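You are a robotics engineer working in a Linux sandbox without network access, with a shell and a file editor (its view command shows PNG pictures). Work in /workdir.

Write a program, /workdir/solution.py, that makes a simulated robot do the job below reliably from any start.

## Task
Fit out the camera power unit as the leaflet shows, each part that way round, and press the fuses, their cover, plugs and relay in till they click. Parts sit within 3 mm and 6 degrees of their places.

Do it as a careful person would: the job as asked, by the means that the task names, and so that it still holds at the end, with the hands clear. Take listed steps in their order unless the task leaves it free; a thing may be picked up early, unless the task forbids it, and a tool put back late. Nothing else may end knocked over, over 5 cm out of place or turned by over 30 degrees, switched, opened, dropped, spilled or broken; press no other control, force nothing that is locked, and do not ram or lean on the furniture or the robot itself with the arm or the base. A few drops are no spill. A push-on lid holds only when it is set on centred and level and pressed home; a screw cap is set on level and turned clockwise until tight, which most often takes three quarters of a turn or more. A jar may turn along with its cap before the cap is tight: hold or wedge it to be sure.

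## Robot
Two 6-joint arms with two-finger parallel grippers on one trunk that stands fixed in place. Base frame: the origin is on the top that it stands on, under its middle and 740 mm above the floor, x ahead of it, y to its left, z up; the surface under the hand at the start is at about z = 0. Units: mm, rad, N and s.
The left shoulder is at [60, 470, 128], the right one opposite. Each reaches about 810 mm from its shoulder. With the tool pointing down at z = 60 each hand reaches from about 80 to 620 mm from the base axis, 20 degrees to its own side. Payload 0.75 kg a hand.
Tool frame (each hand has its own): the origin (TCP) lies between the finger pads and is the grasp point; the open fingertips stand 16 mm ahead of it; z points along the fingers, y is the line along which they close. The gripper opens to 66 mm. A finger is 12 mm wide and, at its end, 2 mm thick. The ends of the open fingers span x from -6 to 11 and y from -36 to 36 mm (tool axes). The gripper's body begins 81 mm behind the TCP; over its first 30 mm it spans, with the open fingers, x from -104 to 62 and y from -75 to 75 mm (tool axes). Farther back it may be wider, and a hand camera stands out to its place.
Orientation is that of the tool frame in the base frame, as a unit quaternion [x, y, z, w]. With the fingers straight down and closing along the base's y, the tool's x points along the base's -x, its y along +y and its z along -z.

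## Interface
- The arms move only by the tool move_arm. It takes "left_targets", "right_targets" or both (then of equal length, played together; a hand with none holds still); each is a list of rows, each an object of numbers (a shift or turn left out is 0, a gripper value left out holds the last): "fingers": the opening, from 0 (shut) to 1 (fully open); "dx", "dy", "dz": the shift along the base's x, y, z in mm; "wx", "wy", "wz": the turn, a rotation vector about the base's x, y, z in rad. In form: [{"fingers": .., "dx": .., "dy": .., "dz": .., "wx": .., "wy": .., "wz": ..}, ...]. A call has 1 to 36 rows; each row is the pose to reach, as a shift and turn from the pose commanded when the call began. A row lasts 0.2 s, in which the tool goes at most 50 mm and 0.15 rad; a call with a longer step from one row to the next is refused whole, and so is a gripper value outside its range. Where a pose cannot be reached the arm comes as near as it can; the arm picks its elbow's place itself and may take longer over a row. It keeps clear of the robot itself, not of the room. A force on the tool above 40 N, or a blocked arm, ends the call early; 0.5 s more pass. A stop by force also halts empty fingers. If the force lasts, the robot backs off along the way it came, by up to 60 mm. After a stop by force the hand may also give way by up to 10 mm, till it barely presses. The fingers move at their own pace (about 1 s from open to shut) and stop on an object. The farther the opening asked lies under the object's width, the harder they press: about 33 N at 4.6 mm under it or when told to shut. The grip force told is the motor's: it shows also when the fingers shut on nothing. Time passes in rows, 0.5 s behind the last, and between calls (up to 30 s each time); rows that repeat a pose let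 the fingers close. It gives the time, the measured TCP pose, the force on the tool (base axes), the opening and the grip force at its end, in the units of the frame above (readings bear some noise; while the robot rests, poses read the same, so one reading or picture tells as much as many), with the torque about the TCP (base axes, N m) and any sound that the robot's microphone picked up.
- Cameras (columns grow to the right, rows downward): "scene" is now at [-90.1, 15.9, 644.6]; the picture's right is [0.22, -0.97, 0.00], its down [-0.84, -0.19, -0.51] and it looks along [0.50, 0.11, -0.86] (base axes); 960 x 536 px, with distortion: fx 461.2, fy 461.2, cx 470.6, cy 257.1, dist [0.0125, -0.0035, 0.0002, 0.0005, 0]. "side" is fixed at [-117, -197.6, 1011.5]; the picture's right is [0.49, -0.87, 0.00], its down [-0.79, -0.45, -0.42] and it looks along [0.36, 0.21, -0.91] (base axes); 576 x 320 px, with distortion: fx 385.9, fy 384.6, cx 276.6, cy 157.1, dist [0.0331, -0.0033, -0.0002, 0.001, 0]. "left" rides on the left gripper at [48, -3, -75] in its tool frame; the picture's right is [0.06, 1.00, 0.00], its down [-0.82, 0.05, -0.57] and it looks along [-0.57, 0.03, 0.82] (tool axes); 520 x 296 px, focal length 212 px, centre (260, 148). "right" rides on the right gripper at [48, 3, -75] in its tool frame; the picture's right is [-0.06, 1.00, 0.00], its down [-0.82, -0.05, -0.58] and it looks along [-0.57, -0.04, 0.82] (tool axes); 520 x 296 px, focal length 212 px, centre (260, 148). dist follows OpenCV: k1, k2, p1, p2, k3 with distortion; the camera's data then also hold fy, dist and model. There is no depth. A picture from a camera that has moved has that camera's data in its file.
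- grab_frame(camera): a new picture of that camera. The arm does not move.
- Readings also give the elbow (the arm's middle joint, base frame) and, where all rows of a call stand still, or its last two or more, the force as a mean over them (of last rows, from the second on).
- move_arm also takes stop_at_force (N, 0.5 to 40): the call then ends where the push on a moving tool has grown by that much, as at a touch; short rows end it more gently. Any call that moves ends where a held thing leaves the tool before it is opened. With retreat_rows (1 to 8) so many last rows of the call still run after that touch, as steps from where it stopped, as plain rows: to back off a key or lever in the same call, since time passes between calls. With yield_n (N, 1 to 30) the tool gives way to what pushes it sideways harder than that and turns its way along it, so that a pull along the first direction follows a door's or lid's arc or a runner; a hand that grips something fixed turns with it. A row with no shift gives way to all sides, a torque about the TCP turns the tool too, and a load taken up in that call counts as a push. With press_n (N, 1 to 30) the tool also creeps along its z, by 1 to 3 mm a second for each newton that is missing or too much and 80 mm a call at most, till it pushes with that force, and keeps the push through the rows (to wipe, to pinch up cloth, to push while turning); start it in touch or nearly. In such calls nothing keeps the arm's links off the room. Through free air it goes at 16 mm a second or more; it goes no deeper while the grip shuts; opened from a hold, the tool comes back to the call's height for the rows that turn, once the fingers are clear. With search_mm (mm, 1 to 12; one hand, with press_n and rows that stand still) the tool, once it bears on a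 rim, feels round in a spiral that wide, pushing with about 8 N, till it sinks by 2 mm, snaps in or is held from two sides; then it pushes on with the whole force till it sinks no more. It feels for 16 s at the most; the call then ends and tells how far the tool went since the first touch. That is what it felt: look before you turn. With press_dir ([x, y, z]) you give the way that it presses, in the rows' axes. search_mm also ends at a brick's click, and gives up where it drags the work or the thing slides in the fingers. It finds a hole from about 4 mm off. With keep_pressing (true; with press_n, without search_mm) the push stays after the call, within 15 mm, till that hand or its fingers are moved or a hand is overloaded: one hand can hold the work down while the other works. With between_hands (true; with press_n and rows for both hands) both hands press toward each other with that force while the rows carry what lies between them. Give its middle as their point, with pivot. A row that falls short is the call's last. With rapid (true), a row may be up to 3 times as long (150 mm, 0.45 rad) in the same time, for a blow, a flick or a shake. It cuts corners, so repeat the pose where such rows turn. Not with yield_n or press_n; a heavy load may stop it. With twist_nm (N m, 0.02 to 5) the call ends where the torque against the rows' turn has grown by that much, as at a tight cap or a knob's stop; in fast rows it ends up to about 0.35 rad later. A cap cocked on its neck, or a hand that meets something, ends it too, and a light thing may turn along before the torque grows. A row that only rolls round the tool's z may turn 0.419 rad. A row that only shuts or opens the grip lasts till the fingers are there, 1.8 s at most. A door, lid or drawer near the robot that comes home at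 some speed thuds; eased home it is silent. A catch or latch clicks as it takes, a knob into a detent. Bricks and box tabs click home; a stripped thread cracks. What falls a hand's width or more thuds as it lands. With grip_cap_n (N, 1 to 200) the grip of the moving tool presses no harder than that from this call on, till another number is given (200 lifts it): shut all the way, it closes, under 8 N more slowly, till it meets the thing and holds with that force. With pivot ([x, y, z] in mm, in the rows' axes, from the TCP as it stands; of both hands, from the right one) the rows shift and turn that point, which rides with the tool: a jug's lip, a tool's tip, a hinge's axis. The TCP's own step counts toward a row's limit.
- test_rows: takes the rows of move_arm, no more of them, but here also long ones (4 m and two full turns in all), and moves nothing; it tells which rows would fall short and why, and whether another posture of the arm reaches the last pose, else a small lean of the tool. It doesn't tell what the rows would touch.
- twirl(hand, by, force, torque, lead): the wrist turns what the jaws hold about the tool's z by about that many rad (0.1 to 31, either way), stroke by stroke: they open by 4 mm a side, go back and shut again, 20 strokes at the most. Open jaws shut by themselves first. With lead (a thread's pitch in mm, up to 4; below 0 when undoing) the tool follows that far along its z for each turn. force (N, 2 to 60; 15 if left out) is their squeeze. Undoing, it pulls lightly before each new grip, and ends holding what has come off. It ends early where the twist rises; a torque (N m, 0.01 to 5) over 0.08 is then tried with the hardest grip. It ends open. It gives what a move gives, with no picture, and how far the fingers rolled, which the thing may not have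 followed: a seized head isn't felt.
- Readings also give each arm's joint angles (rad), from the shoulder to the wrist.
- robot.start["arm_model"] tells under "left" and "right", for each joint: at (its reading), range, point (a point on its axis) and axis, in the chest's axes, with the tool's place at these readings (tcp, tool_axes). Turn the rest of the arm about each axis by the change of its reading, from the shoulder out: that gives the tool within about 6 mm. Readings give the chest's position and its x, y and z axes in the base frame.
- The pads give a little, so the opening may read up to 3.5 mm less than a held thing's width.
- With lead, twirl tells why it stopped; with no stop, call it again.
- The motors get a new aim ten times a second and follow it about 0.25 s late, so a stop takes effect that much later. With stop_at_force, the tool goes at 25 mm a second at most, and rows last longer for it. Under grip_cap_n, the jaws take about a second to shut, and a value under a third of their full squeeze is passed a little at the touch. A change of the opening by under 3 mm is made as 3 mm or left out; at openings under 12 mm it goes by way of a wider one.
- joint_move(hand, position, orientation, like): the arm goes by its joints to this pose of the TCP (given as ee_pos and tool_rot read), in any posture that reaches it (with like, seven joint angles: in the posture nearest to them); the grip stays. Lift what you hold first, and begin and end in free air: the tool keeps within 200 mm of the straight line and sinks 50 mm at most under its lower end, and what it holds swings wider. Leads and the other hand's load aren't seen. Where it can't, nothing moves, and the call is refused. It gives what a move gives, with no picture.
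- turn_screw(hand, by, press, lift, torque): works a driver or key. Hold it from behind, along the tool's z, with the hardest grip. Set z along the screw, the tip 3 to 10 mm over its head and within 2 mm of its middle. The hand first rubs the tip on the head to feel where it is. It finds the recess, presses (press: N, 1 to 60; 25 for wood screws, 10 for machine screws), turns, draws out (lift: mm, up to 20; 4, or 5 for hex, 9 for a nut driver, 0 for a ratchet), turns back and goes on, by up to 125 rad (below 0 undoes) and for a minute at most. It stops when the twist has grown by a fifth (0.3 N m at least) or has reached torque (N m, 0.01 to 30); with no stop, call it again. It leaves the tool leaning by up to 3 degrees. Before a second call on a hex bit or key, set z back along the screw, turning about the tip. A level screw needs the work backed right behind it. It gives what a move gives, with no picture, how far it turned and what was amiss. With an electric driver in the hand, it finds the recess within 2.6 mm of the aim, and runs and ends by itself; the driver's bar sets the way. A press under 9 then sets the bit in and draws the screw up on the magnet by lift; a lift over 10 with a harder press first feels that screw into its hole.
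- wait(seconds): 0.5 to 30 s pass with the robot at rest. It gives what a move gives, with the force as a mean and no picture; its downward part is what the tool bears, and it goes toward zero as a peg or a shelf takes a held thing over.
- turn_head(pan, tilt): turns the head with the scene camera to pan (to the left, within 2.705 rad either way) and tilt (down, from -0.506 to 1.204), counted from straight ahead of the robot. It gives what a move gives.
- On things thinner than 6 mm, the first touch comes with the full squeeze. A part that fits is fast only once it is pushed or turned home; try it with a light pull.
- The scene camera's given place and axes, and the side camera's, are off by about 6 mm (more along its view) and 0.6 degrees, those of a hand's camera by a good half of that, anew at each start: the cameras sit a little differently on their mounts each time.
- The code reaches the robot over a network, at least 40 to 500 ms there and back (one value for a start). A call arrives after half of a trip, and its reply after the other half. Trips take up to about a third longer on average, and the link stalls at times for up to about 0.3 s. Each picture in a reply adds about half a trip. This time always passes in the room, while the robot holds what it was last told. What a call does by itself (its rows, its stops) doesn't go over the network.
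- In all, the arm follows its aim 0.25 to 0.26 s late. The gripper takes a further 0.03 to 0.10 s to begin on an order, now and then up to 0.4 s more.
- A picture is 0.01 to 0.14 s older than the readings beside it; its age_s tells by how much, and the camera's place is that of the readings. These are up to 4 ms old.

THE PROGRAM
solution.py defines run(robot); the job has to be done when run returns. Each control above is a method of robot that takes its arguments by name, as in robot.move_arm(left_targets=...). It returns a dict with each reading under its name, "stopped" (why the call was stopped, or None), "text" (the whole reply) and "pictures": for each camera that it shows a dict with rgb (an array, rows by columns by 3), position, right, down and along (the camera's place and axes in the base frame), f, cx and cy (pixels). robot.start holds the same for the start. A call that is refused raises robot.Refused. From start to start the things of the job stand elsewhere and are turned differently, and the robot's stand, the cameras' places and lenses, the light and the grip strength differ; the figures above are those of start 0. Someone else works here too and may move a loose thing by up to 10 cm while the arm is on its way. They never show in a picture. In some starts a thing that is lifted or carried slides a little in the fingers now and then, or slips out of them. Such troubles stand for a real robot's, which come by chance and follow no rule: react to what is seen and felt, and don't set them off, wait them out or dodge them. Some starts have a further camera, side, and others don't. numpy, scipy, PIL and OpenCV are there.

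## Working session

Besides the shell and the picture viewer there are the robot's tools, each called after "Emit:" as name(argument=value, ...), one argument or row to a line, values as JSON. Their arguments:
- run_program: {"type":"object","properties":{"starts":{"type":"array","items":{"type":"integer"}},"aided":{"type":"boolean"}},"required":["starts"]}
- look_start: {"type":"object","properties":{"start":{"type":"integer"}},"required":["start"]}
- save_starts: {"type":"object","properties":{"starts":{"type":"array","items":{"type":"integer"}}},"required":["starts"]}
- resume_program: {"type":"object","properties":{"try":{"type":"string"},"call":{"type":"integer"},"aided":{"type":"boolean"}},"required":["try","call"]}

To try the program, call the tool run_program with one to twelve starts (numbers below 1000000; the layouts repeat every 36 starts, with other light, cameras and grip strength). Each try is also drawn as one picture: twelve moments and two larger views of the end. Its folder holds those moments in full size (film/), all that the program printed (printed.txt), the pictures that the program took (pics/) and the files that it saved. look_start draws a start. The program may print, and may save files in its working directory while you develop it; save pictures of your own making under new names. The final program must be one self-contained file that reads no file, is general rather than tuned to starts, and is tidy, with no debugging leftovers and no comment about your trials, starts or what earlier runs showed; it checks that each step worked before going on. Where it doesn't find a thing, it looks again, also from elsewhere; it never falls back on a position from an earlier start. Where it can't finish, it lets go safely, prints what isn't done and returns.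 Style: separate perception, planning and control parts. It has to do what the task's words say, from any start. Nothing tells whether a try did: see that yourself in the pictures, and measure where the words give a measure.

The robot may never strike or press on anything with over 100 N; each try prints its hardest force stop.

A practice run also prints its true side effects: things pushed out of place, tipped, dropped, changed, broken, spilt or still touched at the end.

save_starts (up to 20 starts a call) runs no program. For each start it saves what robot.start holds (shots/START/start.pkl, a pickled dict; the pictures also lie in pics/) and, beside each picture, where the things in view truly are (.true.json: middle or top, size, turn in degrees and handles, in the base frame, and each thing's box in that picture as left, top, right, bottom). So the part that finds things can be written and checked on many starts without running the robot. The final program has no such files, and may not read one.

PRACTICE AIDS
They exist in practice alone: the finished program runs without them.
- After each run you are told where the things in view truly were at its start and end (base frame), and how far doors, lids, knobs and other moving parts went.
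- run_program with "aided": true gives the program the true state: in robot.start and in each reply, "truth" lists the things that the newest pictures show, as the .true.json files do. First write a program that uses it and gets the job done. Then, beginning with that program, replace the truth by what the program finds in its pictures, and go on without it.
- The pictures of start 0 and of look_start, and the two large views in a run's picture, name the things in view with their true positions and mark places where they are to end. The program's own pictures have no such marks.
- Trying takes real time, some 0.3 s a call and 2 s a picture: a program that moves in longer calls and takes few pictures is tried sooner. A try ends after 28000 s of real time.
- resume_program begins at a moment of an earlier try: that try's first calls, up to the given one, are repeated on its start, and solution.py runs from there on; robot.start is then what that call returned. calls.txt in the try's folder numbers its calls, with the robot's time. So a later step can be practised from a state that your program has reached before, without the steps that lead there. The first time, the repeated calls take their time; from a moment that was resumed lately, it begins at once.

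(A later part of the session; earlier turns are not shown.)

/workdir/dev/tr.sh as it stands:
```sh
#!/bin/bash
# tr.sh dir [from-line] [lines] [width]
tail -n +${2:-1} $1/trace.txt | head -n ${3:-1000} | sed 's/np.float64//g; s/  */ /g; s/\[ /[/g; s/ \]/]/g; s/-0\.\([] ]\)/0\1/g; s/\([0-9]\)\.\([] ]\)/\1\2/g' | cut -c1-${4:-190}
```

```bash
cd /workdir && cat src/60_control.py src/48_scene.py src/44_parts.py
```

```text
# ======================================================================================
# Control
# ======================================================================================

class Trouble(Exception):
    """A step that did not work out."""


STIFFNESS = np.array([147.0, 240.0, 290.0, 72.0, 105.0, 9.0])


class Friction:
    """Each joint trails its command: it rests `sag` past it, less `play` in the way that it last moved."""

    DRIFT = np.array([0.0015, 0.006, 0.004, 0.003, 0.003, 0.002])
    NOISE = np.array([0.001, 0.0015, 0.0018, 0.003, 0.0025, 0.003])

    def __init__(self):
        self.state = np.c_[np.zeros(6), [0.003, 0.018, 0.008, 0.004, 0.005, 0.004]]
        self.doubt = np.array([np.diag([size, size / 2]) ** 2 for size in self.DRIFT])

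    @property
    def play(self):
        return self.state[:, 1]

    def sag(self, q):
        usual = np.array([0, -0.005, 0.006, 0, 0.001, 0]) + [0, 0.0032, 0, 0.022, 0.005, 0] * Kinematics.weight_torques(q)
        return usual + self.state[:, 0]

    def command(self, q, ways):
        return q - self.sag(q) + ways * self.play

    def forget(self, amount):
        self.doubt += np.array([np.diag([size, size / 5]) ** 2 for size in self.DRIFT * min(amount + 0.25, 1.5)])

    def learn(self, q, command, ways):
        misses = np.clip(command - self.command(q, ways), -0.03, 0.03)
        for joint in np.flatnonzero(ways):
            slope = np.array([1.0, -ways[joint]])
            gain = self.doubt[joint] @ slope / (slope @ self.doubt[joint] @ slope + self.NOISE[joint] ** 2)
            self.state[joint] -= gain * misses[joint]
            self.doubt[joint] -= np.outer(gain, slope @ self.doubt[joint])
        self.state[:, 1] = np.clip(self.play, 0.001, 0.03)


class Arm:
    """Moves one arm by its true pose, with the joints' friction made up for."""

    def __init__(self, robot, side):
        self.robot, self.side = robot, side
        self.kinematics, self.friction = Kinematics(side), Friction()
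        self.sounds = []
        self.note(robot.start)
        self.aim, self.sure = self.read_pose, False

    def note(self, reply):
        trace_text(reply)  #dev
        self.reply = reply
        self.read_pose = make_pose(reply[f"{self.side}_ee_pos"], Rotation.from_quat(reply[f"{self.side}_tool_rot"]).as_matrix())
        self.q = self.kinematics.read_joints(self.read_pose)
        self.gap = reply[f"{self.side}_finger_gap"]
        self.force = np.array(reply[f"{self.side}_wrist_force"])
        self.listen(reply)

    def listen(self, reply):
        for line in reply.get("text", "").splitlines():
            if line.startswith("heard"):
                self.sounds += line.replace(",", " ").split()[1:]

    @property
    def pose(self):
        return self.kinematics.true_pose(self.q)

    def look(self, gap=None):
        """A picture from the hand, placed where the camera truly is, with the fingers hidden."""
        reply = self.robot.grab_frame(camera=self.side)
        self.listen(reply)
        picture = Picture.develop(reply["pictures"][self.side])
        self.q = self.kinematics.read_joints(picture.pose @ inverse(self.kinematics.read_mount))
        picture.pose = self.pose @ self.kinematics.mount
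        picture.hidden = finger_mask(picture, self.kinematics.mount, gap or self.gap)
        return picture

    def settle(self):
        """Gives the arm an absolute aim in free air, so that the aim is known again."""
        aim = self.kinematics.read_pose(self.friction.command(self.q, 0))
        try:
            self.note(self.robot.joint_move(hand=self.side, position=aim[:3, 3].tolist(),
                                            orientation=Rotation.from_matrix(aim[:3, :3]).as_quat().tolist()))
        except self.robot.Refused as refusal:
            trace("REFUSED", refusal)  #dev
            return
        self.aim, self.sure = aim, not self.reply["stopped"]

    def send(self, poses, gap=None, **options):
        """Plays aims as rows; False where the arm was stopped or fell short."""
        aims = [self.aim]
        for pose in poses:
            start, step = aims[-1], step_between(aims[-1], pose)
            parts = int(max(np.linalg.norm(step[:3]) / 48, np.linalg.norm(step[3:]) / 0.145)) + 1
            aims += [moved(start, step * (part + 1) / parts) for part in range(parts)]
        aims = aims[1:]
        while aims:
            rows = []
            while aims and len(rows) < 36 and np.linalg.norm((step := step_between(self.aim, aims[0]))[3:]) < 2.8:
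                last = aims.pop(0)
                rows.append(dict(zip(("dx", "dy", "dz", "wx", "wy", "wz"), step.round(5).tolist())))
                if gap is not None:
                    rows[-1]["fingers"] = float(np.clip(gap / FULL_GAP, 0, 1))
            self.note(self.robot.move_arm(**{f"{self.side}_targets": rows}, **options))
            self.aim = last
            if self.reply["stopped"] or "out of reach" in self.reply["text"]:
                self.aim, self.sure = self.read_pose, False
                return False
        return True

    def follow(self, path, gap=None, free=True):
        """Goes through the joint readings, a row each; a move through free air tells more about the friction."""
        anchor, ways, commands = self.q.copy(), np.zeros(6), []
        for q in path:
            moving = abs(q - anchor) > 0.001
            ways[moving], anchor[moving] = np.sign(q - anchor)[moving], q[moving]
            commands.append(self.friction.command(q, ways))
        self.friction.forget(abs(path[-1] - self.q).max())
        done = self.send([self.kinematics.read_pose(command) for command in commands + commands[-1:]], gap)
        if done and free and self.sure:
            self.friction.learn(self.q, commands[-1], ways)
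        return done

    def move(self, goal, speed=12.0, **options):
        """A short straight move; speed is per row."""
        path = straight_path(self.kinematics, self.pose, goal, speed)
        return path is not None and self.follow(path, **options)

    def push(self, pose, force):
        """Bears down with the fingertips, with about this force once the tool has come to the pose."""
        q = self.kinematics.true_joints(pose)
        torques = self.kinematics.jacobian(q).T @ np.r_[0, 0, -force, np.cross(pose[:3, :3] @ TIP, [0, 0, -force])] / 1000
        aim = self.kinematics.read_pose(self.friction.command(q, np.clip(torques / 0.5, -1, 1)) + torques / STIFFNESS)
        return self.send([moved(self.aim, step_between(self.aim, aim) * share) for share in (0.5, 1, 1, 1)])

    def feel_in(self, force):
        """Feels round in a small spiral, with the held part on a rim, till the part sinks."""
        self.send([self.aim] * 2, press_n=force, search_mm=4, press_dir=[0, 0, -1])
        self.aim, self.sure = self.read_pose, False

    def set_gap(self, gap):
        return self.send([self.aim], gap)

    def rise(self, height, speed=8.0):
        """Goes straight up, out of touch with anything."""
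        self.move(shift(z=height) @ self.pose, speed, free=False)
        if not self.sure:
            self.settle()


@dataclass
class Hold:
    """A part in a hand. `grasp` is the tool's pose in the part's frame when it last settled there, and `tool` as last seen."""
    arm: Arm
    part: Part
    grip: Grip
    origin: np.ndarray
    grasp: np.ndarray
    tool: np.ndarray

    @property
    def pose(self):
        return self.arm.pose @ inverse(self.tool)

    def firm(self):
        return abs(self.arm.gap + 1.5 - self.grip.width) < 3.5


class Cell:
    """Both arms, moved among what is known of the table. One works while the other waits at its side."""

    def __init__(self, robot, scene):
        self.robot, self.scene = robot, scene
        self.arms = {side: Arm(robot, side) for side in ("left", "right")}
        self.planners = {side: Planner(arm.kinematics, scene) for side, arm in self.arms.items()}
        self.calibrated, self.parked = set(), set()

    def travel(self, side, pose, gap=None, hold=None):
        self.park("right" if side == "left" else "left")
        self.parked.discard(side)
        self._go(self.arms[side], pose, gap, hold)

    def park(self, side):
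        if side not in self.parked:
            self._go(self.arms[side], shift(300, 470 if side == "left" else -470, 250) @ DOWN, FULL_GAP)
            self.parked.add(side)

    def _go(self, arm, pose, gap, hold=None):
        balls, skip, speed = hand_balls(max(arm.gap, gap or 0)), [], 34.0
        if hold is not None:
            balls, skip, speed = np.vstack([balls, load_balls(hold.part.shape, hold.tool)]), [hold.part], 24.0
        if not arm.sure:
            arm.settle()
        for margin in (12.0, 5.0) if arm.side in self.calibrated else (28.0, 14.0):
            path = self.planners[arm.side].route(arm.q, pose, balls, margin, speed, skip)
            if path is not None:
                if not arm.follow(path, gap):
                    raise Trouble("the arm was stopped on its way")
                return
        raise Trouble("the arm has no free way")

    def survey(self, pan=0.1):
        """Takes a picture of the whole table from the head, with both arms out of the way."""
        for side in self.arms:
            self.park(side)
        self.robot.turn_head(pan=pan, tilt=0.98)
        self.scene.update(Picture.develop(self.robot.grab_frame(camera="scene")["pictures"]["scene"]))

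    def view(self, side, point, distance, earlier=(), skip=()):
        """A picture of a point from the hand, if possible from another side than the earlier pictures."""
        views = [view for farther in (0, 35) for view in self.planners[side].views(point, distance + farther, skip=skip)]
        views = views or self.planners[side].views(point, distance + 70, (-25, 0, 25, 45), 8.0, skip)
        view = best_view(views, self.arms[side].q, [unit(picture.pose[:3, 3] - point) for picture in earlier])
        if view is None:
            raise Trouble("the hand's camera can't get a view")
        self.travel(side, view.pose, FULL_GAP)
        return self.arms[side].look()

    def calibrate(self, side):
        """Learns where a hand truly is, from pictures of the chassis; the left hand's findings set the frame."""
        if side in self.calibrated:
            return
        arm, chassis = self.arms[side], self.scene.chassis.pose
        views = [view for target in apply(chassis, [[-40, 60, 15], [-40, -60, 15], [30, 0, 15]]) for distance in (165, 230)
                 for view in self.planners[side].views(target, distance, (-25, 0, 25, 45), 24) if view.blocked > -4]
        shots = []
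        for view in spread_views(views, arm.q, 10):
            self.travel(side, view.pose, FULL_GAP)
            picture = arm.look()
            shots.append((arm.q, picture))
        found = shots and calibrate(arm.kinematics, shots, arm.gap, chassis, self.scene.seated())
        if not shots or found is None or np.linalg.norm((found - chassis)[:3, 3]) > 40:
            arm.kinematics.errors = Kinematics.USUAL_ERRORS
            for q, picture in shots: keep("cal " + side, picture, [("chassis", found)], q=q)  #dev
            raise Trouble("the hand's camera does not find the chassis")
        trace("calibrated", side, step_between(chassis, found))  #dev
        if side == "left":
            self.scene.anchor(found)
        else:
            arm.kinematics.move_foot(chassis @ inverse(found))
        self.calibrated.add(side)


class Scene:
    """What is known of the table."""

    def __init__(self):
        self.parts, self.chassis, self.fixtures = parts_in_order(), Thing(CHASSIS), fixtures()
        self.cover = next(part for part in self.parts if part.kind.name == "fuse cover")
        self.scenery, self.clutter, self.missed = [], [], []
        self.camera_step, self.picture, self.first_tones = np.eye(4), None, None

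    def things(self, skip=()):
        everything = self.fixtures + [self.chassis] + self.scenery + self.parts + self.clutter
        return [thing for thing in everything if thing.pose is not None and thing not in skip]

    def seated(self):
        return [part for part in self.parts if part.seated]

    def within_reach(self):
        """The seated parts, but for the fuses once their cover is on."""
        return [part for part in self.seated() if not (self.cover.seated and part.kind.thin)]

    def stand(self):
        return [thing for thing in self.scenery if thing.shape is STAND]

    def place_chassis(self, pose):
        for part in self.seated():
            part.pose = pose @ inverse(self.chassis.pose) @ part.pose
        self.chassis.pose = pose

    def anchor(self, chassis):
        """Sets the head's camera right by the chassis' true pose, and reads its last picture again."""
        self.camera_step = camera_step(self.picture, self.chassis.pose, chassis)
        self.chassis.pose, self.first_tones = chassis, None
        self.update(self.picture)

    def open_cells(self, overview, skip=()):
        """The cells where a loose part may show."""
        known = [thing for thing in self.things(skip) if thing not in self.clutter + self.stand()]
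        return ~overview.covered(known, 1) & (GROUND[..., 1] > -430) & (GROUND[..., 0] < 640)

    def update(self, picture):
        """Takes in a picture from the head."""
        picture.pose = self.camera_step @ picture.pose
        self.picture, overview = picture, Overview(picture.without(self.fixtures))
        keep("survey", picture)  #dev
        self._follow_chassis(overview)
        self.scenery = find_boards(overview) + find_leaflet(picture) + find_wall(overview)
        self.first_tones = overview.tone if self.first_tones is None else self.first_tones
        changed = grown(np.linalg.norm(blurred(overview.tone - self.first_tones, 3.0), axis=2) > 0.15, 6)
        loose = [part for part in self.parts if not part.seated]
        allowed = self.open_cells(overview, loose) | (changed & self.open_cells(overview, loose + [self.chassis]))
        found = find_parts(overview, loose, allowed, self.missed, 0.3)
        for part in loose:
            part.pose, part.doubt = found.get(part), 2.0
        self.clutter = find_clutter(overview, self.things(self.clutter))

    def _follow_chassis(self, overview):
        if self.chassis.pose is not None:
            fit = fit_edges([overview.picture.without(self.seated())], CHASSIS, self.chassis.pose, LEVEL, (3, 2, 2))
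            trace("  chassis from the head", fit.share, fit.count, step_between(self.chassis.pose, fit.pose) * D)  #dev
            if fit.share > 0.6:
                return self.place_chassis(fit.pose)
        found = find_chassis(overview)
        if found is not None:
            self.place_chassis(found)

    def sight_chassis(self, picture):
        """Measures the chassis in a picture from the hand; False if it doesn't show where it was thought to be."""
        picture = picture.without([part for part in self.parts if part.pose is not None])
        fit = fit_edges([picture], CHASSIS, self.chassis.pose, belief(4, 0.01), (6, 4, 3, 2, 2))
        if fit.share < 0.6:
            fit = fit_edges([picture], CHASSIS, slide_edges(picture, CHASSIS, self.chassis.pose, 30), belief(6, 0.03), (8, 6, 4, 3, 2, 2))
        trace("    chassis", fit.share, fit.count, step_between(self.chassis.pose, fit.pose) * D)  #dev
        if fit.share < 0.6 or fit.count < 12:
            return False
        self.place_chassis(fit.pose)
        return True

    def sight_neighbours(self, pictures, part):
        """Measures the stand and the chassis anew where the part lies close to them."""
        others = [other for other in self.parts if other.pose is not None]
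        for thing in self.stand() + [self.chassis]:
            if thing.shape.distances(apply(inverse(thing.pose), [part.centre]))[0] < part.shape.size.max() / 2 + 30:
                fit = fit_edges([picture.without(others) for picture in pictures], thing.shape, thing.pose, belief(3, 0.01),
                                (7, 5, 3, 2, 2))
                trace("    neighbour", fit.share, fit.count, step_between(thing.pose, fit.pose) * D)  #dev
                if fit.share > 0.6 and thing is self.chassis:
                    self.place_chassis(fit.pose)
                elif fit.share > 0.6:
                    thing.pose, thing.doubt = fit.pose, 0.0


def resting_poses(kind, degrees, every_way=True):
    """Poses over the origin in which a part may rest, so many degrees apart."""
    sides = [(turn(1, np.pi / 2), 360)] if kind.small else [(np.eye(4), 360 // kind.ways_round)]
    if every_way and kind.small and not kind.thin:
        sides += [(np.eye(4), 360 // kind.ways_round), (DOWN, 360 // kind.ways_round)]
        sides += [(turn(0, np.pi / 2), 360)] * (kind.ways_round < 4)
    return [resting(kind.shape, turn(2, yaw * DEG) @ side) for side, span in sides for yaw in range(0, span, degrees)]


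def crossing(pictures, points):
    """Where the cameras' lines of sight to these points come closest to each other."""
    normal, wanted = np.eye(3) * 1e-3, np.mean(points, axis=0) * 1e-3
    for picture, point in zip(pictures, points):
        ray = unit(point - picture.pose[:3, 3])
        normal, wanted = normal + np.eye(3) - np.outer(ray, ray), wanted + point - ray * (ray @ point)
    return np.linalg.solve(normal, wanted)


def likeness(picture, shape, pose):
    """How well the fine detail round a thing agrees with its drawing, from -1 to 1."""
    pixel, depth = picture.project(apply(pose, shape.centre))
    span = np.linalg.norm(shape.size) * picture.focal / max(depth, 50)
    zoom = min(2.0, 110 / span)
    view = picture.crop(pixel, int(0.6 * span * zoom) + 6, zoom)
    size = len(view.hidden)
    depth, drawing = view.render(shape, pose, np.indices((size, size))[::-1].reshape(2, -1).T)
    mask = (cv2.dilate(np.isfinite(depth).reshape(size, size).astype("u1"), np.ones((7, 7))) > 0)
    mask &= cv2.dilate(view.hidden.astype("u1"), np.ones((5, 5))) == 0
    drawing = cv2.GaussianBlur(drawing.reshape(size, size, 3).astype("f4"), (0, 0), 0.6 * max(1, zoom))
    seen, drawn = (np.tanh((image - cv2.GaussianBlur(image, (0, 0), 3.5))[mask] / 14).ravel() for image in (view.colours, drawing))
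    return float(seen @ drawn / (np.linalg.norm(seen) * np.linalg.norm(drawn) + 1e-6))


def recognise(pictures, kind, point, reach):
    """Finds a part near a point in pictures from several sides.

    Gives its likeness, its lead over the best pose that would be fitted another way round, and the fit.
    """
    shape, guesses = kind.shape, resting_poses(kind, 15 if kind.small else 8)
    guesses = [shift(point[0], point[1], max(0.0, point[2] - apply(guesses[0], shape.centre)[2])) @ guess for guess in guesses]
    matches = list(zip(*(match_looks(picture, shape, guesses, reach) for picture in pictures)))
    starts = []
    for match in sorted(matches, key=lambda match: -sum(score for score, _ in match)):
        centres = [apply(pose, shape.centre) for _, pose in match]
        pose = shift(*(crossing(pictures, centres) - centres[0])) @ match[0][1]
        if all(np.linalg.norm(step_between(other, pose)[3:]) > 0.5 for other in starts):
            starts.append(pose)
        if len(starts) == 4:
            break

    def judge(start):
        fit = fit_edges(pictures, shape, start, belief(5, [0.12, 0.12, 0.2] if kind.small else [0.01, 0.01, 0.1]), (5, 4, 3, 2, 2))
        return np.mean([likeness(picture, shape, fit.pose) for picture in pictures]), fit

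    options = [judge(start) for start in starts]
    best, body = max(options, key=lambda option: option[0])[1].pose, shift(*(shape.low[0] + shape.high[0]) / 2)
    options.append(judge(best @ body @ turn(int(abs(best[2, :3]).argmax()), np.pi) @ inverse(body)))
    score, fit = max(options, key=lambda option: option[0])
    alike = [fit.pose @ turn(2, 2 * np.pi * way / kind.ways_round) for way in range(kind.ways_round)]
    rivals = [other for other, rival in options if min(np.linalg.norm(step_between(pose, rival.pose)[3:]) for pose in alike) > 0.5]
    return score, score - max(rivals, default=0.0), fit


def fit_closely(picture, shape, pose, shifts, turns, axes=np.eye(3)):
    """A fit of a part in front of other things, near a pose whose body is known to these deviations."""
    prior = held_at(belief(shifts, turns, axes), pose[:3, :3] @ (shape.low[0] + shape.high[0]) / 2)
    fit = fit_edges([picture], shape, pose, prior, (5, 4, 3, 2), edges_in_clutter)
    return fit_edges([picture], shape, fit.pose, prior, (2, 2), edges_as_seen, pose)


def evidence(picture, shape, pose):
    """How clearly the picture has the thing's edges at this pose, from -1 to 1."""
    each = edge_evidence(picture, shape, pose)
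    return float(each.sum() / (len(each) + 5))


def fit_held(picture, tool, shape, held, doubt, ways):
    """Where a held part is, and whether it has slid: it lies flat on the pads, and may have gone any of these ways."""
    def attempt(slide, doubt, swing):
        start = shift(*slide) @ tool @ inverse(held)
        pose = fit_closely(picture, shape, start, [doubt, 0.4, doubt], [0.01, swing, 0.01], tool[:3, :3]).pose
        drift = np.linalg.norm(apply(pose, shape.centre) - apply(start, shape.centre))
        return evidence(picture, shape, pose) - 0.1 * max(0.0, drift - 1.5), pose

    score, pose = attempt(np.zeros(3), doubt, 0.02)
    if score < 0.4:
        slid = max((attempt(way * length, 1.0, 0.05) for way in ways for length in (-4, 3, 5.5, 8, 11)), key=lambda fit: fit[0])
        if slid[0] > score + 0.18:
            return slid[1], True
    return pose, False
```

```bash
cd /workdir && dev/tr.sh runs/023_start3 1 2000 190 | grep -B12 -A1 'TROUBLE' | head -40
```

```text
 485 322 69 TEXT heard: snap
 485 322 69 push 8 [0.2 -0.3 0.8 0 0.2 -0.1] [3.7 -6 15.1]
 487 325 69 chassis 0.88 196 [0.3 0.2 -0.1 0 0 0]
 487 325 69 inspect orange fuse [-0.3 0.5 0.4 2 0.8 0.5] ev [63 64 64 24] TRUE [0 0 -0.1] y91 t0
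 487 325 70 CHECKPOINT 325 fit red fuse
 492 329 71 chassis from the head 0.93 203 [-0.5 -0.1 0 0 0 -0.1]
 493 329 71 spotted fuse 88 (332 426) rela 94 (391 -125) plug 93 (487 184) plug 93 (482 -96) plug 91 (156 -178) plug 81 (535 -203) red 75 (192 -124)
 501 333 71 located red fuse left score 0.64 lead 0.09 tint 0.93 0.77 37 [192.7 -125.5 2.7] [-1 0 0] was [192.8 -124.7 2.5]
 511 338 73 located red fuse right score 0.65 lead 0.06 tint 0.97 0.79 50 [192.8 -126 2.2] [-1 0 0] was [192.7 -125.5 2.7]
 512 338 75 pick red fuse right cost 0.67 gap 33.0 depth 4.7 width 19.0 [0 0 -1] staged
 516 340 75 above 0.91 [-0.1 0.4 0.1 0.1 -0.1 -0.2] ev 0.51
 519 345 76 down -2.0 [0.1 0 2.4 0.1 0 0] [-0.7 0.1 20.8]
 519 345 76 TROUBLE the fingers do not get down beside it
 520 346 76 CHECKPOINT 346 fit red fuse
 523 349 77 chassis from the head 0.92 201 [0 0.1 0 0 0 0]
 525 349 77 spotted fuse 88 (334 427) rela 94 (391 -125) plug 93 (487 184) plug 93 (482 -96) plug 91 (156 -178) plug 80 (535 -203) red 75 (191 -124)
 532 353 77 located red fuse left score 0.66 lead 0.11 tint 0.93 0.76 37 [192.7 -125.7 2.3] [-1 0 0] was [191.9 -124.7 2.5]
 543 358 79 located red fuse right score 0.65 lead 0.05 tint 0.98 0.78 50 [192.8 -125.9 2.3] [-1 0 0] was [192.7 -125.7 2.3]
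 543 358 81 pick red fuse right cost 0.66 gap 33.0 depth 4.7 width 19.0 [0 0 -1] staged
 548 360 81 above 0.84 [-0.1 0.1 -0.1 -0.1 0 -0.1] ev 0.47
 551 365 82 down -2.0 [0.3 -0.8 2.6 -0.1 0.2 0.1] [1.4 0 22.5]
 551 365 82 TROUBLE the fingers do not get down beside it
 552 366 82 CHECKPOINT 366 fit red fuse
 556 369 83 chassis from the head 0.92 200 [0 -0.1 0 0 0 0]
 558 369 83 spotted fuse 88 (334 427) rela 94 (391 -125) plug 93 (481 -97) plug 93 (487 184) plug 91 (156 -178) plug 82 (535 -203) red 75 (192 -124)
 565 373 83 located red fuse left score 0.66 lead 0.11 tint 0.94 0.78 38 [192.8 -125.4 2.6] [-1 0 0] was [192.8 -124.7 2.5]
 575 378 85 located red fuse right score 0.65 lead 0.06 tint 0.98 0.81 52 [192.8 -125.8 2.4] [-1 0 0] was [192.8 -125.4 2.6]
 576 378 87 pick red fuse right cost 0.67 gap 33.0 depth 4.7 width 19.0 [0 0 -1] staged
 580 380 87 above 0.88 [-0.1 -0.1 -0.3 0 0.1 -0.3] ev 0.52
 583 385 88 down -2.0 [-0.6 0.5 2.5 0.2 0.2 0.2] [-3.6 -8.6 19.7]
 583 385 88 TROUBLE the fingers do not get down beside it
 584 386 88 CHECKPOINT 386 fit red fuse
 588 389 89 chassis from the head 0.91 199 [0 0 0 0 0 0]
 589 389 89 spotted fuse 88 (330 427) rela 94 (391 -125) plug 93 (487 184) plug 93 (482 -96) plug 91 (156 -178) plug 80 (535 -203) red 75 (192 -124)
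 596 393 89 located red fuse left score 0.67 lead 0.11 tint 0.92 0.76 37 [192.8 -125.6 2.6] [-1 0 0] was [192.8 -124.7 2.5]
 607 398 91 located red fuse right score 0.66 lead 0.04 tint 0.98 0.75 49 [192.9 -125.8 2.3] [-1 0 0] was [192.8 -125.6 2.6]
 608 398 93 pick red fuse right cost 0.66 gap 33.0 depth 4.7 width 19.0 [0 0 -1] staged
 612 400 93 above 0.85 [-0.1 0 -0.2 0 0 -0.4] ev 0.47
 615 405 94 down -2.0 [0.9 -0.7 2.7 0 0 0.6] [-1.1 -3.9 23.4]
 615 405 94 TROUBLE the fingers do not get down beside it
```

```bash
cd /workdir && cat src/42_hand.py src/20_kinematics.py; for r in runs/021_start* runs/023_start*; do echo $r; dev/tr.sh $r 1 2000 190 | grep ' pick \| down ' | awk '/pick/{side=($0 ~ /right/)?"R":"L"; for(i=1;i<=NF;i++) if($i=="depth") d=$(i+1); next} {if (d<7) printf "%s d%s h%s z%s | ", side, d, $5, $8}' ; echo; done
```

```text
FINGER_OUTLINE = np.array([[-18.0, 4.6, -30.0], [-1.4, -0.05, 15.0], [8.6, 0.2, 15.8], [15.3, 17.6, -20.0]])
FINGER_BULK = (np.array([[-27.0, 7.0, -55.0], [18.0, 24.0, -36.0], [22.0, 5.0, -36.0], [20.0, 30.0, -55.0]]),
               np.array([[x, y, z] for x, z in ((23.0, -38.0), (30.0, -52.0), (-27.0, -55.0), (10.0, -70.0)) for y in (7, 36)]))


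def both_fingers(points, gap):
    return [(points + [0, gap / 2, 0]) * [1, side, 1] for side in (-1, 1)]


def finger_edges(picture, gap, pose):
    points, tangents, sides = [], [], []
    for side, outline in zip((-1, 1), both_fingers(FINGER_OUTLINE, gap)):
        for start, end, shares in zip(outline, outline[1:], (np.linspace(0.1, 0.93, 14), np.linspace(0.25, 0.75, 6),
                                                              np.linspace(0.06, 0.9, 14))):
            points += [start + (end - start) * share for share in shares]
            tangents += [unit(end - start)] * len(shares)
            sides += [side] * len(shares)
    points = np.array(points)
    tangents = picture.project(apply(pose, points + tangents))[0] - picture.project(apply(pose, points))[0]
    normals = unit(tangents[:, ::-1] * [1, -1]) * np.array(sides)[:, None]
    return Edges(points, normals, tangents, np.tile([90.0, 0, 0], (len(points), 1)))


def find_mount(pictures, gap, read_mount):
    """Where the camera sits on the tool, from the open fingers, which stand still while all else blurs away."""
    still = Picture(np.mean([picture.colours for picture in pictures], axis=0), pictures[0].focal, pictures[0].centre, read_mount)
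    steps = np.mgrid[-14:15, -10:11, -12:13:3].reshape(3, -1).T @ read_mount[:3, :3].T
    edges = finger_edges(still, gap, np.eye(4))
    pixels = still.project(edges.points + steps[:, None])[0]
    rise = still.sample(pixels + 3 * edges.normals)[..., 0] - still.sample(pixels - 3 * edges.normals)[..., 0]
    start = shift(*steps[np.tanh(rise / 25).sum(1).argmax()])
    fit = fit_edges([still], gap, start, belief(6, 0.006), (8, 5, 3, 3), expect=finger_edges)
    return inverse(fit.pose) @ read_mount if fit.share > 0.6 else read_mount


def finger_mask(picture, mount, gap):
    mask = np.zeros(picture.hidden.shape, "u1")
    own = Picture(picture.colours, picture.focal, picture.centre, mount)
    for piece in (np.r_[FINGER_OUTLINE, FINGER_BULK[0]], FINGER_BULK[1]):
        for points in both_fingers(piece, gap):
            cv2.fillConvexPoly(mask, cv2.convexHull(np.round(own.project(points)[0]).astype("i4")), 1)
    return cv2.dilate(mask, np.ones((5, 5))) > 0


def solve_errors(kinematics, sightings, chassis):
    """The arm's errors and the chassis' pose that explain (joints, chassis from the camera, its spread) best."""
    def misses(unknown):
        errors, place = kinematics.USUAL_ERRORS + unknown[3:] * kinematics.ERROR_SIZES, place_of(unknown)
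        return np.array([weigh @ step_between(place, kinematics.true_pose(q, errors) @ kinematics.mount @ seen)
                         for q, seen, weigh in sightings])

    def place_of(unknown):
        return moved(chassis, np.r_[unknown[:2] * 12, 0, 0, 0, unknown[2] * 0.03])

    def robust(unknown):
        each = misses(unknown)
        sizes = np.sum(each ** 2, axis=1, keepdims=True) + 1e-9
        return np.r_[(each * np.sqrt(20 * np.log1p(sizes / 20) / sizes)).ravel(), unknown]

    start = np.r_[np.zeros(3), (kinematics.errors - kinematics.USUAL_ERRORS) / kinematics.ERROR_SIZES]
    start = least_squares(lambda unknown: np.r_[misses(unknown).ravel(), unknown], start, method="lm", max_nfev=80).x
    best = least_squares(robust, start, method="lm", max_nfev=160).x
    return kinematics.USUAL_ERRORS + best[3:] * kinematics.ERROR_SIZES, place_of(best), np.linalg.norm(misses(best), axis=1)


def sighting(picture, fit):
    """The chassis from the camera, and the weights of a miss: the fit's own spread and that of the arm."""
    lever = np.eye(6)
    lever[:3, 3:] = -skew(fit.pose[:3, 3] - picture.pose[:3, 3])
    spread = 3 * np.linalg.inv(fit.information + belief(30, 0.2)) + lever @ np.linalg.inv(belief(0.3, 0.0015)) @ lever.T
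    return inverse(picture.pose) @ fit.pose, np.linalg.cholesky(np.linalg.inv(spread)).T


def calibrate(kinematics, shots, gap, chassis, covering):
    """Finds the camera's mount and the arm's errors from (joints, picture) pairs; gives the chassis' pose or None."""
    kinematics.mount = find_mount([picture for _, picture in shots], gap, kinematics.read_mount)
    kept = []
    for reach, rolls in ((42, np.linspace(-0.12, 0.12, 9)), (9, (0.0,)), (0, (0.0,))):
        sightings = []
        for q, picture in shots:
            picture.pose = kinematics.true_pose(q) @ kinematics.mount
            picture.hidden = finger_mask(picture, kinematics.mount, gap) | picture.mask_of(covering, 3 + reach // 6)
            start = slide_edges(picture, CHASSIS, chassis, reach, rolls)
            fit = fit_edges([picture], CHASSIS, start, belief(15, 0.08), (9, 6, 4, 3, 2, 2) if reach > 9 else (4, 3, 2, 2))
            if fit.share > 0.6 and fit.count > 80:
                sightings.append((q, *sighting(picture, fit)))
        if not sightings:
            return None
        kinematics.errors, chassis, misses = solve_errors(kinematics, sightings, chassis)
        kept = misses[misses < 6]
        trace("calibration", reach, misses.round(1))  #dev
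        if len(kept) == len(shots):
            break
    return chassis if len(kept) >= max(3, 0.65 * len(shots)) else None


JOINT_LIMITS = np.array([[-3.05, 3.05], [-1.8, 1.22], [0.035, 3.1], [-3.05, 3.05], [-1.83, 2.19], [-3.05, 3.05]])
UPPER_ARM, FOREARM, HAND = np.array([59.55, 0.0, 300.0]), 300.0, 199.74
FLANGE = turn(1, np.pi / 2)
FULL_GAP = 66.0


class Kinematics:
    """One arm: where its motors say the tool is, and where the tool truly is once the errors are known.

    The errors are six joint offsets, the give of four joints under gravity, a step of the
    tool on the wrist and a step of the arm's foot.
    """

    ERROR_SIZES = np.r_[0.03, 0.03, 0.03, 0.06, 0.05, 0.06, 0.001, 0.002, 0.008, 0.008,
                        1.0, 1.0, 1.5, 0.006, 0.006, 0.006, 1.0, 1.0, 1.0, 0.002, 0.002, 0.002]
    USUAL_ERRORS = np.r_[np.zeros(6), 0.0, -0.002, -0.007, -0.005, np.zeros(12)]

    def __init__(self, side):
        self.sign = -1 if side == "left" else 1
        self.foot = shift(60.0, -470.0 * self.sign, 127.9)
        along, right = unit(np.array([-0.575, -0.0342 * self.sign, 0.8175])), np.array([-0.06 * self.sign, 0.998, 0.0])
        right = unit(right - along * (right @ along))
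        self.read_mount = make_pose((48.0, 2.8 * self.sign, -74.9 + 0.6 * (self.sign > 0)),
                                    np.c_[right, np.cross(along, right), along])
        self.mount = self.read_mount
        self.errors = self.USUAL_ERRORS

    def frames(self, q):
        """The poses of the six joints and of the tool."""
        steps = (turn(2, self.sign * q[0]), turn(1, q[1]), shift(*UPPER_ARM) @ turn(1, q[2] - np.pi / 2),
                 shift(FOREARM) @ turn(0, self.sign * q[3]), turn(1, q[4]), turn(0, self.sign * q[5]),
                 shift(HAND) @ FLANGE)
        frames = [self.foot @ steps[0]]
        for step in steps[1:]:
            frames.append(frames[-1] @ step)
        return frames

    def read_pose(self, q):
        return self.frames(q)[-1]

    def jacobian(self, q):
        frames = np.array(self.frames(q))
        axes = frames[range(6), :3, (2, 1, 1, 0, 1, 0)] * np.array([self.sign, 1, 1, self.sign, 1, self.sign])[:, None]
        return np.c_[np.cross(axes, frames[6, :3, 3] - frames[:6, :3, 3]), axes].T

    def read_joints(self, pose):
        """The joint angles, elbow up and wrist bent down, at which this pose is read; None out of reach."""
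        wrist = pose[:3, 3] - HAND * pose[:3, 2] - self.foot[:3, 3]
        reach, upper, crook = np.linalg.norm(wrist), np.linalg.norm(UPPER_ARM), np.arctan2(UPPER_ARM[0], UPPER_ARM[2])
        if not 20 < reach < upper + FOREARM:
            return None
        shoulder = np.arccos(wrist[2] / reach) - crook
        shoulder -= np.arccos((upper ** 2 + reach ** 2 - FOREARM ** 2) / (2 * upper * reach))
        elbow = np.pi + crook - np.arccos((upper ** 2 + FOREARM ** 2 - reach ** 2) / (2 * upper * FOREARM))
        hand = (turn(2, heading(wrist)) @ turn(1, shoulder + elbow - np.pi / 2)).T @ pose @ FLANGE.T
        return np.array([self.sign * heading(wrist), shoulder, elbow, self.sign * np.arctan2(hand[1, 0], -hand[2, 0]),
                         np.arccos(np.clip(hand[0, 0], -1, 1)), self.sign * np.arctan2(hand[0, 1], hand[0, 2])])

    @staticmethod
    def weight_torques(q):
        """About what gravity puts on each joint, in N m."""
        slope = q[1] + q[2] - np.pi / 2
        to_elbow, to_wrist = 0.3 * np.sin(q[1]) + 0.06 * np.cos(q[1]), 0.3 * np.cos(slope)
        hand = 0.79 * (np.cos(slope) * np.cos(q[4]) - np.sin(slope) * np.cos(q[3]) * np.sin(q[4]))
        roll = -0.79 * np.cos(slope) * np.sin(q[3]) * np.sin(q[4])
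        pitch = 0.79 * (np.cos(slope) * np.cos(q[3]) * np.cos(q[4]) - np.sin(slope) * np.sin(q[4]))
        return np.array([0.0, 23.3 * to_elbow + 13.7 * to_wrist + hand, 13.7 * to_wrist + hand, roll, pitch, 0.0])

    def _joint_errors(self, q, errors):
        return errors[:6] + np.r_[0, errors[6:10], 0] * self.weight_torques(q)

    def true_pose(self, q, errors=None):
        errors = self.errors if errors is None else errors
        arm = inverse(self.foot) @ self.read_pose(q + self._joint_errors(q, errors))
        return moved(self.foot, errors[16:]) @ arm @ moved(np.eye(4), errors[10:16])

    def true_joints(self, pose):
        """The joint readings at which the tool truly has this pose; None out of reach."""
        arm = inverse(moved(self.foot, self.errors[16:])) @ pose @ inverse(moved(np.eye(4), self.errors[10:16]))
        q = self.read_joints(self.foot @ arm)
        if q is None:
            return None
        return q - self._joint_errors(q - self._joint_errors(q, self.errors), self.errors)

    def move_foot(self, change):
        self.errors = np.r_[self.errors[:16], step_between(self.foot, change @ moved(self.foot, self.errors[16:]))]
runs/021_start0
R d4.7 h[0.5 z0.2 | L d4.7 h[-0.6 z-0.3 | L d3.06 h[-0.2 z0.3 | L d4.7 h[0 z-0.2 | R d4.7 h[1.2 z0.2 | L d4.7 h[-0.2 z-0.1 | L d4.7 h[0.1 z0 | R d6.83 h[0 z0.2 | 
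runs/021_start3
L d4.7 h[0.8 z-0.1 | L d4.7 h[0.7 z-0.2 | R d4.7 h[0.2 z0.3 | L d4.7 h[-0.2 z-0.1 | 
runs/021_start4
L d4.7 h[0.1 z0.2 | 
runs/021_start5
R d3.06 h[0.8 z0.1 | L d4.7 h[-0.3 z-0.3 | 
runs/023_start3
L d4.7 h-0.7 z-0.1 | L d4.7 h-0.7 z0.1 | R d4.7 h-2.0 z2.1 | L d4.7 h-0.7 z-0.8 | R d4.7 h-2.0 z1.8 | L d4.7 h-0.7 z-0.4 | R d4.7 h-2.0 z2.4 | R d4.7 hthe znot | R d4.7 h-2.0 z2.6 | R d4.7 hthe znot | R d4.7 h-2.0 z2.5 | R d4.7 hthe znot | R d4.7 h-2.0 z2.7 | R d4.7 hthe znot | R d4.7 h-2.0 z2.8 | R d4.7 hthe znot | R d4.7 h-2.0 z2.9 | R d4.7 hthe znot | R d4.7 h-2.0 z2.8 | R d4.7 hthe znot | R d4.7 h-2.0 z2.6 | R d4.7 hthe znot | 
runs/023_start4
L d4.7 h-0.7 z-0.3 | L d4.7 h-0.7 z-1 | L d4.7 h-0.7 z0.3 | L d4.7 h-0.7 z-0.9 | R d4.7 h-2.0 z1.2 | L d4.7 h-0.7 z-0.6 | 
runs/023_start5

runs/023_start8
```

```bash
cd /workdir && cat dev/lib.py | head -40; cat dev/devtools.py | head -90; ls runs/023_start3/keep | head -30
```

```text
import glob,pickle,sys,os,time,json
sys.path.insert(0,'/workdir/dev'); sys.path.insert(0,'/workdir')
from mont import mont
VERBOSE=[True]
def trace(*a):
    if VERBOSE[0]: print(*a)
def keep(*a,**k): pass
for _f in sorted(glob.glob('/workdir/src/[1-8]*.py')): exec(compile(open(_f).read(),_f,'exec'))
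np.set_printoptions(precision=2,suppress=True,linewidth=200)
def rgb(p): return np.clip(p.colours@np.linalg.inv(OPPONENT).T,0,255).astype('u1')[:,:,::-1]
def draw(p,items,s=2,mask=False,im=None):
    im=cv2.resize(rgb(p) if im is None else im,None,fx=s,fy=s,interpolation=cv2.INTER_CUBIC)
    if mask:
        c=cv2.findContours(cv2.resize(p.hidden.astype('u1'),None,fx=s,fy=s),cv2.RETR_LIST,cv2.CHAIN_APPROX_SIMPLE)[0]; cv2.drawContours(im,c,-1,(0,255,255),1)
    for sh,T in items:
        e=edges_as_seen(p,sh,T); uv=p.project(apply(T,e.points))[0]
        for a,b in zip(uv-e.tangents*.6,uv+e.tangents*.6): cv2.line(im,tuple(np.int32(((a+.5)*s-.5)*16)),tuple(np.int32(((b+.5)*s-.5)*16)),(255,0,255),1,cv2.LINE_AA,4)
    return im
def trace_text(r): pass
def shapes():
    d={p.kind.name:p.shape for p in parts_in_order()}; d.update(chassis=CHASSIS,stand=STAND); return d
def load(f):
    d=pickle.load(open(f,'rb')); c=d['colours'].astype('f4')
    d['p']=Picture(c,d['focal'],d['centre'],d['pose'],np.unpackbits(d['hidden'])[:c.shape[0]*c.shape[1]].reshape(c.shape[:2])>0); return d
def zoomed(p,point,span,items=(),half=150,gain=1.0):
    px,depth=p.project(point); z=2*half/(span*p.focal/depth)
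    v=Picture(p.colours,p.focal,p.centre,p.pose).crop(px,half,z); v.colours=v.colours*gain; a=rgb(v).copy()
    for sh,T in items:
        e=edges_as_seen(p,sh,T)
        for u in v.project(apply(T,e.points))[0]: cv2.circle(a,tuple(np.int32(np.clip(u,-99,999)*16)),14,(255,0,255),-1,cv2.LINE_AA,4)
    return a[::-1,::-1].copy()
def rectify(p,T,xr,yr,h,s=6,axes=(0,1,2),step=10):
    X,Y=np.meshgrid(np.arange(xr[0],xr[1],1/s),np.arange(yr[1],yr[0],-1/s)); P=np.zeros(X.shape+(3,)); P[...,axes[0]]=X; P[...,axes[1]]=Y; P[...,axes[2]]=h
    a=rgb(Picture(p.sample(p.project(apply(T,P))[0]),1,0,None)).copy()
    if step:
        for x in range(int(np.ceil(xr[0]/step))*step,int(xr[1]),step): cv2.line(a,(int((x-xr[0])*s),0),(int((x-xr[0])*s),8),(255,0,255),1); cv2.putText(a,str(x),(int((x-xr[0])*s)-8,a.shape[0]-3),0,.35,(255,0,255))
        for y in range(int(np.ceil(yr[0]/step))*step,int(yr[1]),step): cv2.line(a,(0,int((yr[1]-y)*s)),(8,int((yr[1]-y)*s)),(255,0,255),1); cv2.putText(a,str(y),(10,int((yr[1]-y)*s)+4),0,.35,(255,0,255))
    return a


import pickle,time,os,builtins
np.set_printoptions(precision=1,suppress=True,linewidth=220)
_T0=time.time(); _N=[0]; _R=[None]; D=np.array([1,1,1,57,57,57]); STATE=None
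def trace(*a):
    with open('trace.txt','a') as f: print('%4d %4d %3d'%(time.time()-_T0,_R[0].n if _R[0] else 0,_N[0]),*[round(float(x),2) if isinstance(x,(float,np.floating)) else x for x in a],file=f)
def keep(name,picture=None,items=(),**more):
    _N[0]+=1; os.makedirs('keep',exist_ok=True); d=dict(more,truth=_R[0].truth)
    if picture is not None: d.update(colours=picture.colours.astype('f2'),focal=picture.focal,centre=picture.centre,pose=picture.pose,hidden=np.packbits(picture.hidden),items=list(items))
    pickle.dump(d,open('keep/%03d_%s.pkl'%(_N[0],name.replace(' ','_')),'wb')); return _N[0]
def trace_text(reply):
    odd=[l for l in reply.get('text','').splitlines() if not l.startswith(('clock','left_','right_','chest','head pan','stops so far','hardest press','left joints allow','right joints allow','taken'))]
    if odd: trace('TEXT',' | '.join(odd).replace('; the commanded pose is now the measured one','')[:300])
class Counted:
    def __init__(s,robot): s._r=robot; s.n=0; s.start=robot.start; s.Refused=robot.Refused; s.truth=None; _R[0]=s
    def __getattr__(s,name):
        f=getattr(s._r,name)
        def g(*a,**k):
            s.n+=1; r=f(*a,**k)
            if name=='grab_frame': s.truth=r.get('truth')
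            return r
        return g
NAMES={'supply':'supply module','battery':'backup battery','plug':'output plug','relay':'blue relay'}
def truth_note(job,part):
    T=_R[0].truth
    if not T: return ''
    ch=[t for t in T if t['name']=='power unit chassis']; ts=[t for t in T if t['name']==NAMES.get(part.kind.name,part.kind.name)]
    if not ts or not ch: return ''
    C=shift(*ch[0]['centre'][:2])@turn(2,ch[0]['yaw']*DEG+np.pi/2); want=apply(C@part.seat,part.shape.centre)
    t=min(ts,key=lambda t:np.linalg.norm(np.array(t['centre'])-want)); return 'TRUE %s y%d t%d'%((np.array(t['centre'])-want).round(1),t['yaw'],t.get('tilt',0))
def _pack(t): return ({id(STAND):'stand',id(LEAFLET):'leaflet'}.get(id(t.shape)) or [(l,h,(60,60,60)) for l,h in zip(t.shape.low,t.shape.high)],t.pose,t.doubt)
def _unpack(b,T,u): return Thing(STAND if b=='stand' else LEAFLET if b=='leaflet' else Shape(b,50),T,u)
def checkpoint(name,job):
    c,s=job.cell,job.scene; n=_R[0].n; os.makedirs('keep',exist_ok=True)
    d=dict(n=n,N=_N[0],arms={h:dict(errors=a.kinematics.errors,mount=a.kinematics.mount,fs=a.friction.state.copy(),fd=a.friction.doubt.copy(),aim=a.aim,sure=a.sure,sounds=list(a.sounds)) for h,a in c.arms.items()},
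           cal=set(c.calibrated),parked=set(c.parked),chassis=s.chassis.pose,step=s.camera_step,tones=None if s.first_tones is None else s.first_tones.astype('f2'),
           parts=[(p.pose,p.doubt,p.seat,p.seated,p.done,p.last_seen,p.clicked) for p in s.parts],scenery=[_pack(t) for t in s.scenery],clutter=[_pack(t) for t in s.clutter])
    h=job.hold; d['hold']=h and (h.arm.side,s.parts.index(h.part),(h.grip.pose,h.grip.width,h.grip.depth,h.grip.cost,h.grip.fitting),h.origin,h.grasp,h.tool)
    pickle.dump(d,open('keep/state_%d.pkl'%n,'wb')); trace('CHECKPOINT',n,name)
def restore(job,path):
    d=pickle.load(open(path,'rb')); c,s=job.cell,job.scene; s.chassis.pose=d['chassis']; c.calibrated,c.parked=d['cal'],d['parked']; s.camera_step=d['step']
    s.first_tones=None if d['tones'] is None else d['tones'].astype('f4')
    for h,x in d['arms'].items():
        a=c.arms[h]; a.kinematics.errors,a.kinematics.mount,a.friction.state,a.friction.doubt,a.aim,a.sure,a.sounds=x['errors'],x['mount'],x['fs'],x['fd'],x['aim'],x['sure'],x['sounds']
    for p,x in zip(s.parts,d['parts']): p.pose,p.doubt,p.seat,p.seated,p.done,p.last_seen,p.clicked=(*x,x[4])[:7]
    s.scenery=[_unpack(*x) for x in d['scenery']]; s.clutter=[_unpack(*x) for x in d['clutter']]
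    h=d.get('hold'); job.hold=h and Hold(c.arms[h[0]],s.parts[h[1]],Grip(*h[2]),*h[3:])
    return d
def resumed(job):
    if STATE: d=restore(job,STATE); _R[0].n=d['n']; _N[0]=d['N']
    return job
001_survey.pkl
002_survey.pkl
003_look_supply.pkl
004_look_supply.pkl
005_look_supply.pkl
006_above_supply.pkl
007_held_supply.pkl
008_held_supply.pkl
009_held_supply.pkl
010_held_supply.pkl
011_inspect_supply.pkl
012_survey.pkl
013_look_battery.pkl
014_look_battery.pkl
015_above_battery.pkl
016_held_battery.pkl
017_held_battery.pkl
018_held_battery.pkl
019_held_battery.pkl
020_inspect_battery.pkl
021_survey.pkl
022_look_purple_fuse.pkl
023_look_purple_fuse.pkl
024_above_purple_fuse.pkl
025_held_purple_fuse.pkl
026_held_purple_fuse.pkl
027_look_purple_fuse.pkl
028_look_purple_fuse.pkl
029_above_purple_fuse.pkl
030_held_purple_fuse.pkl
```

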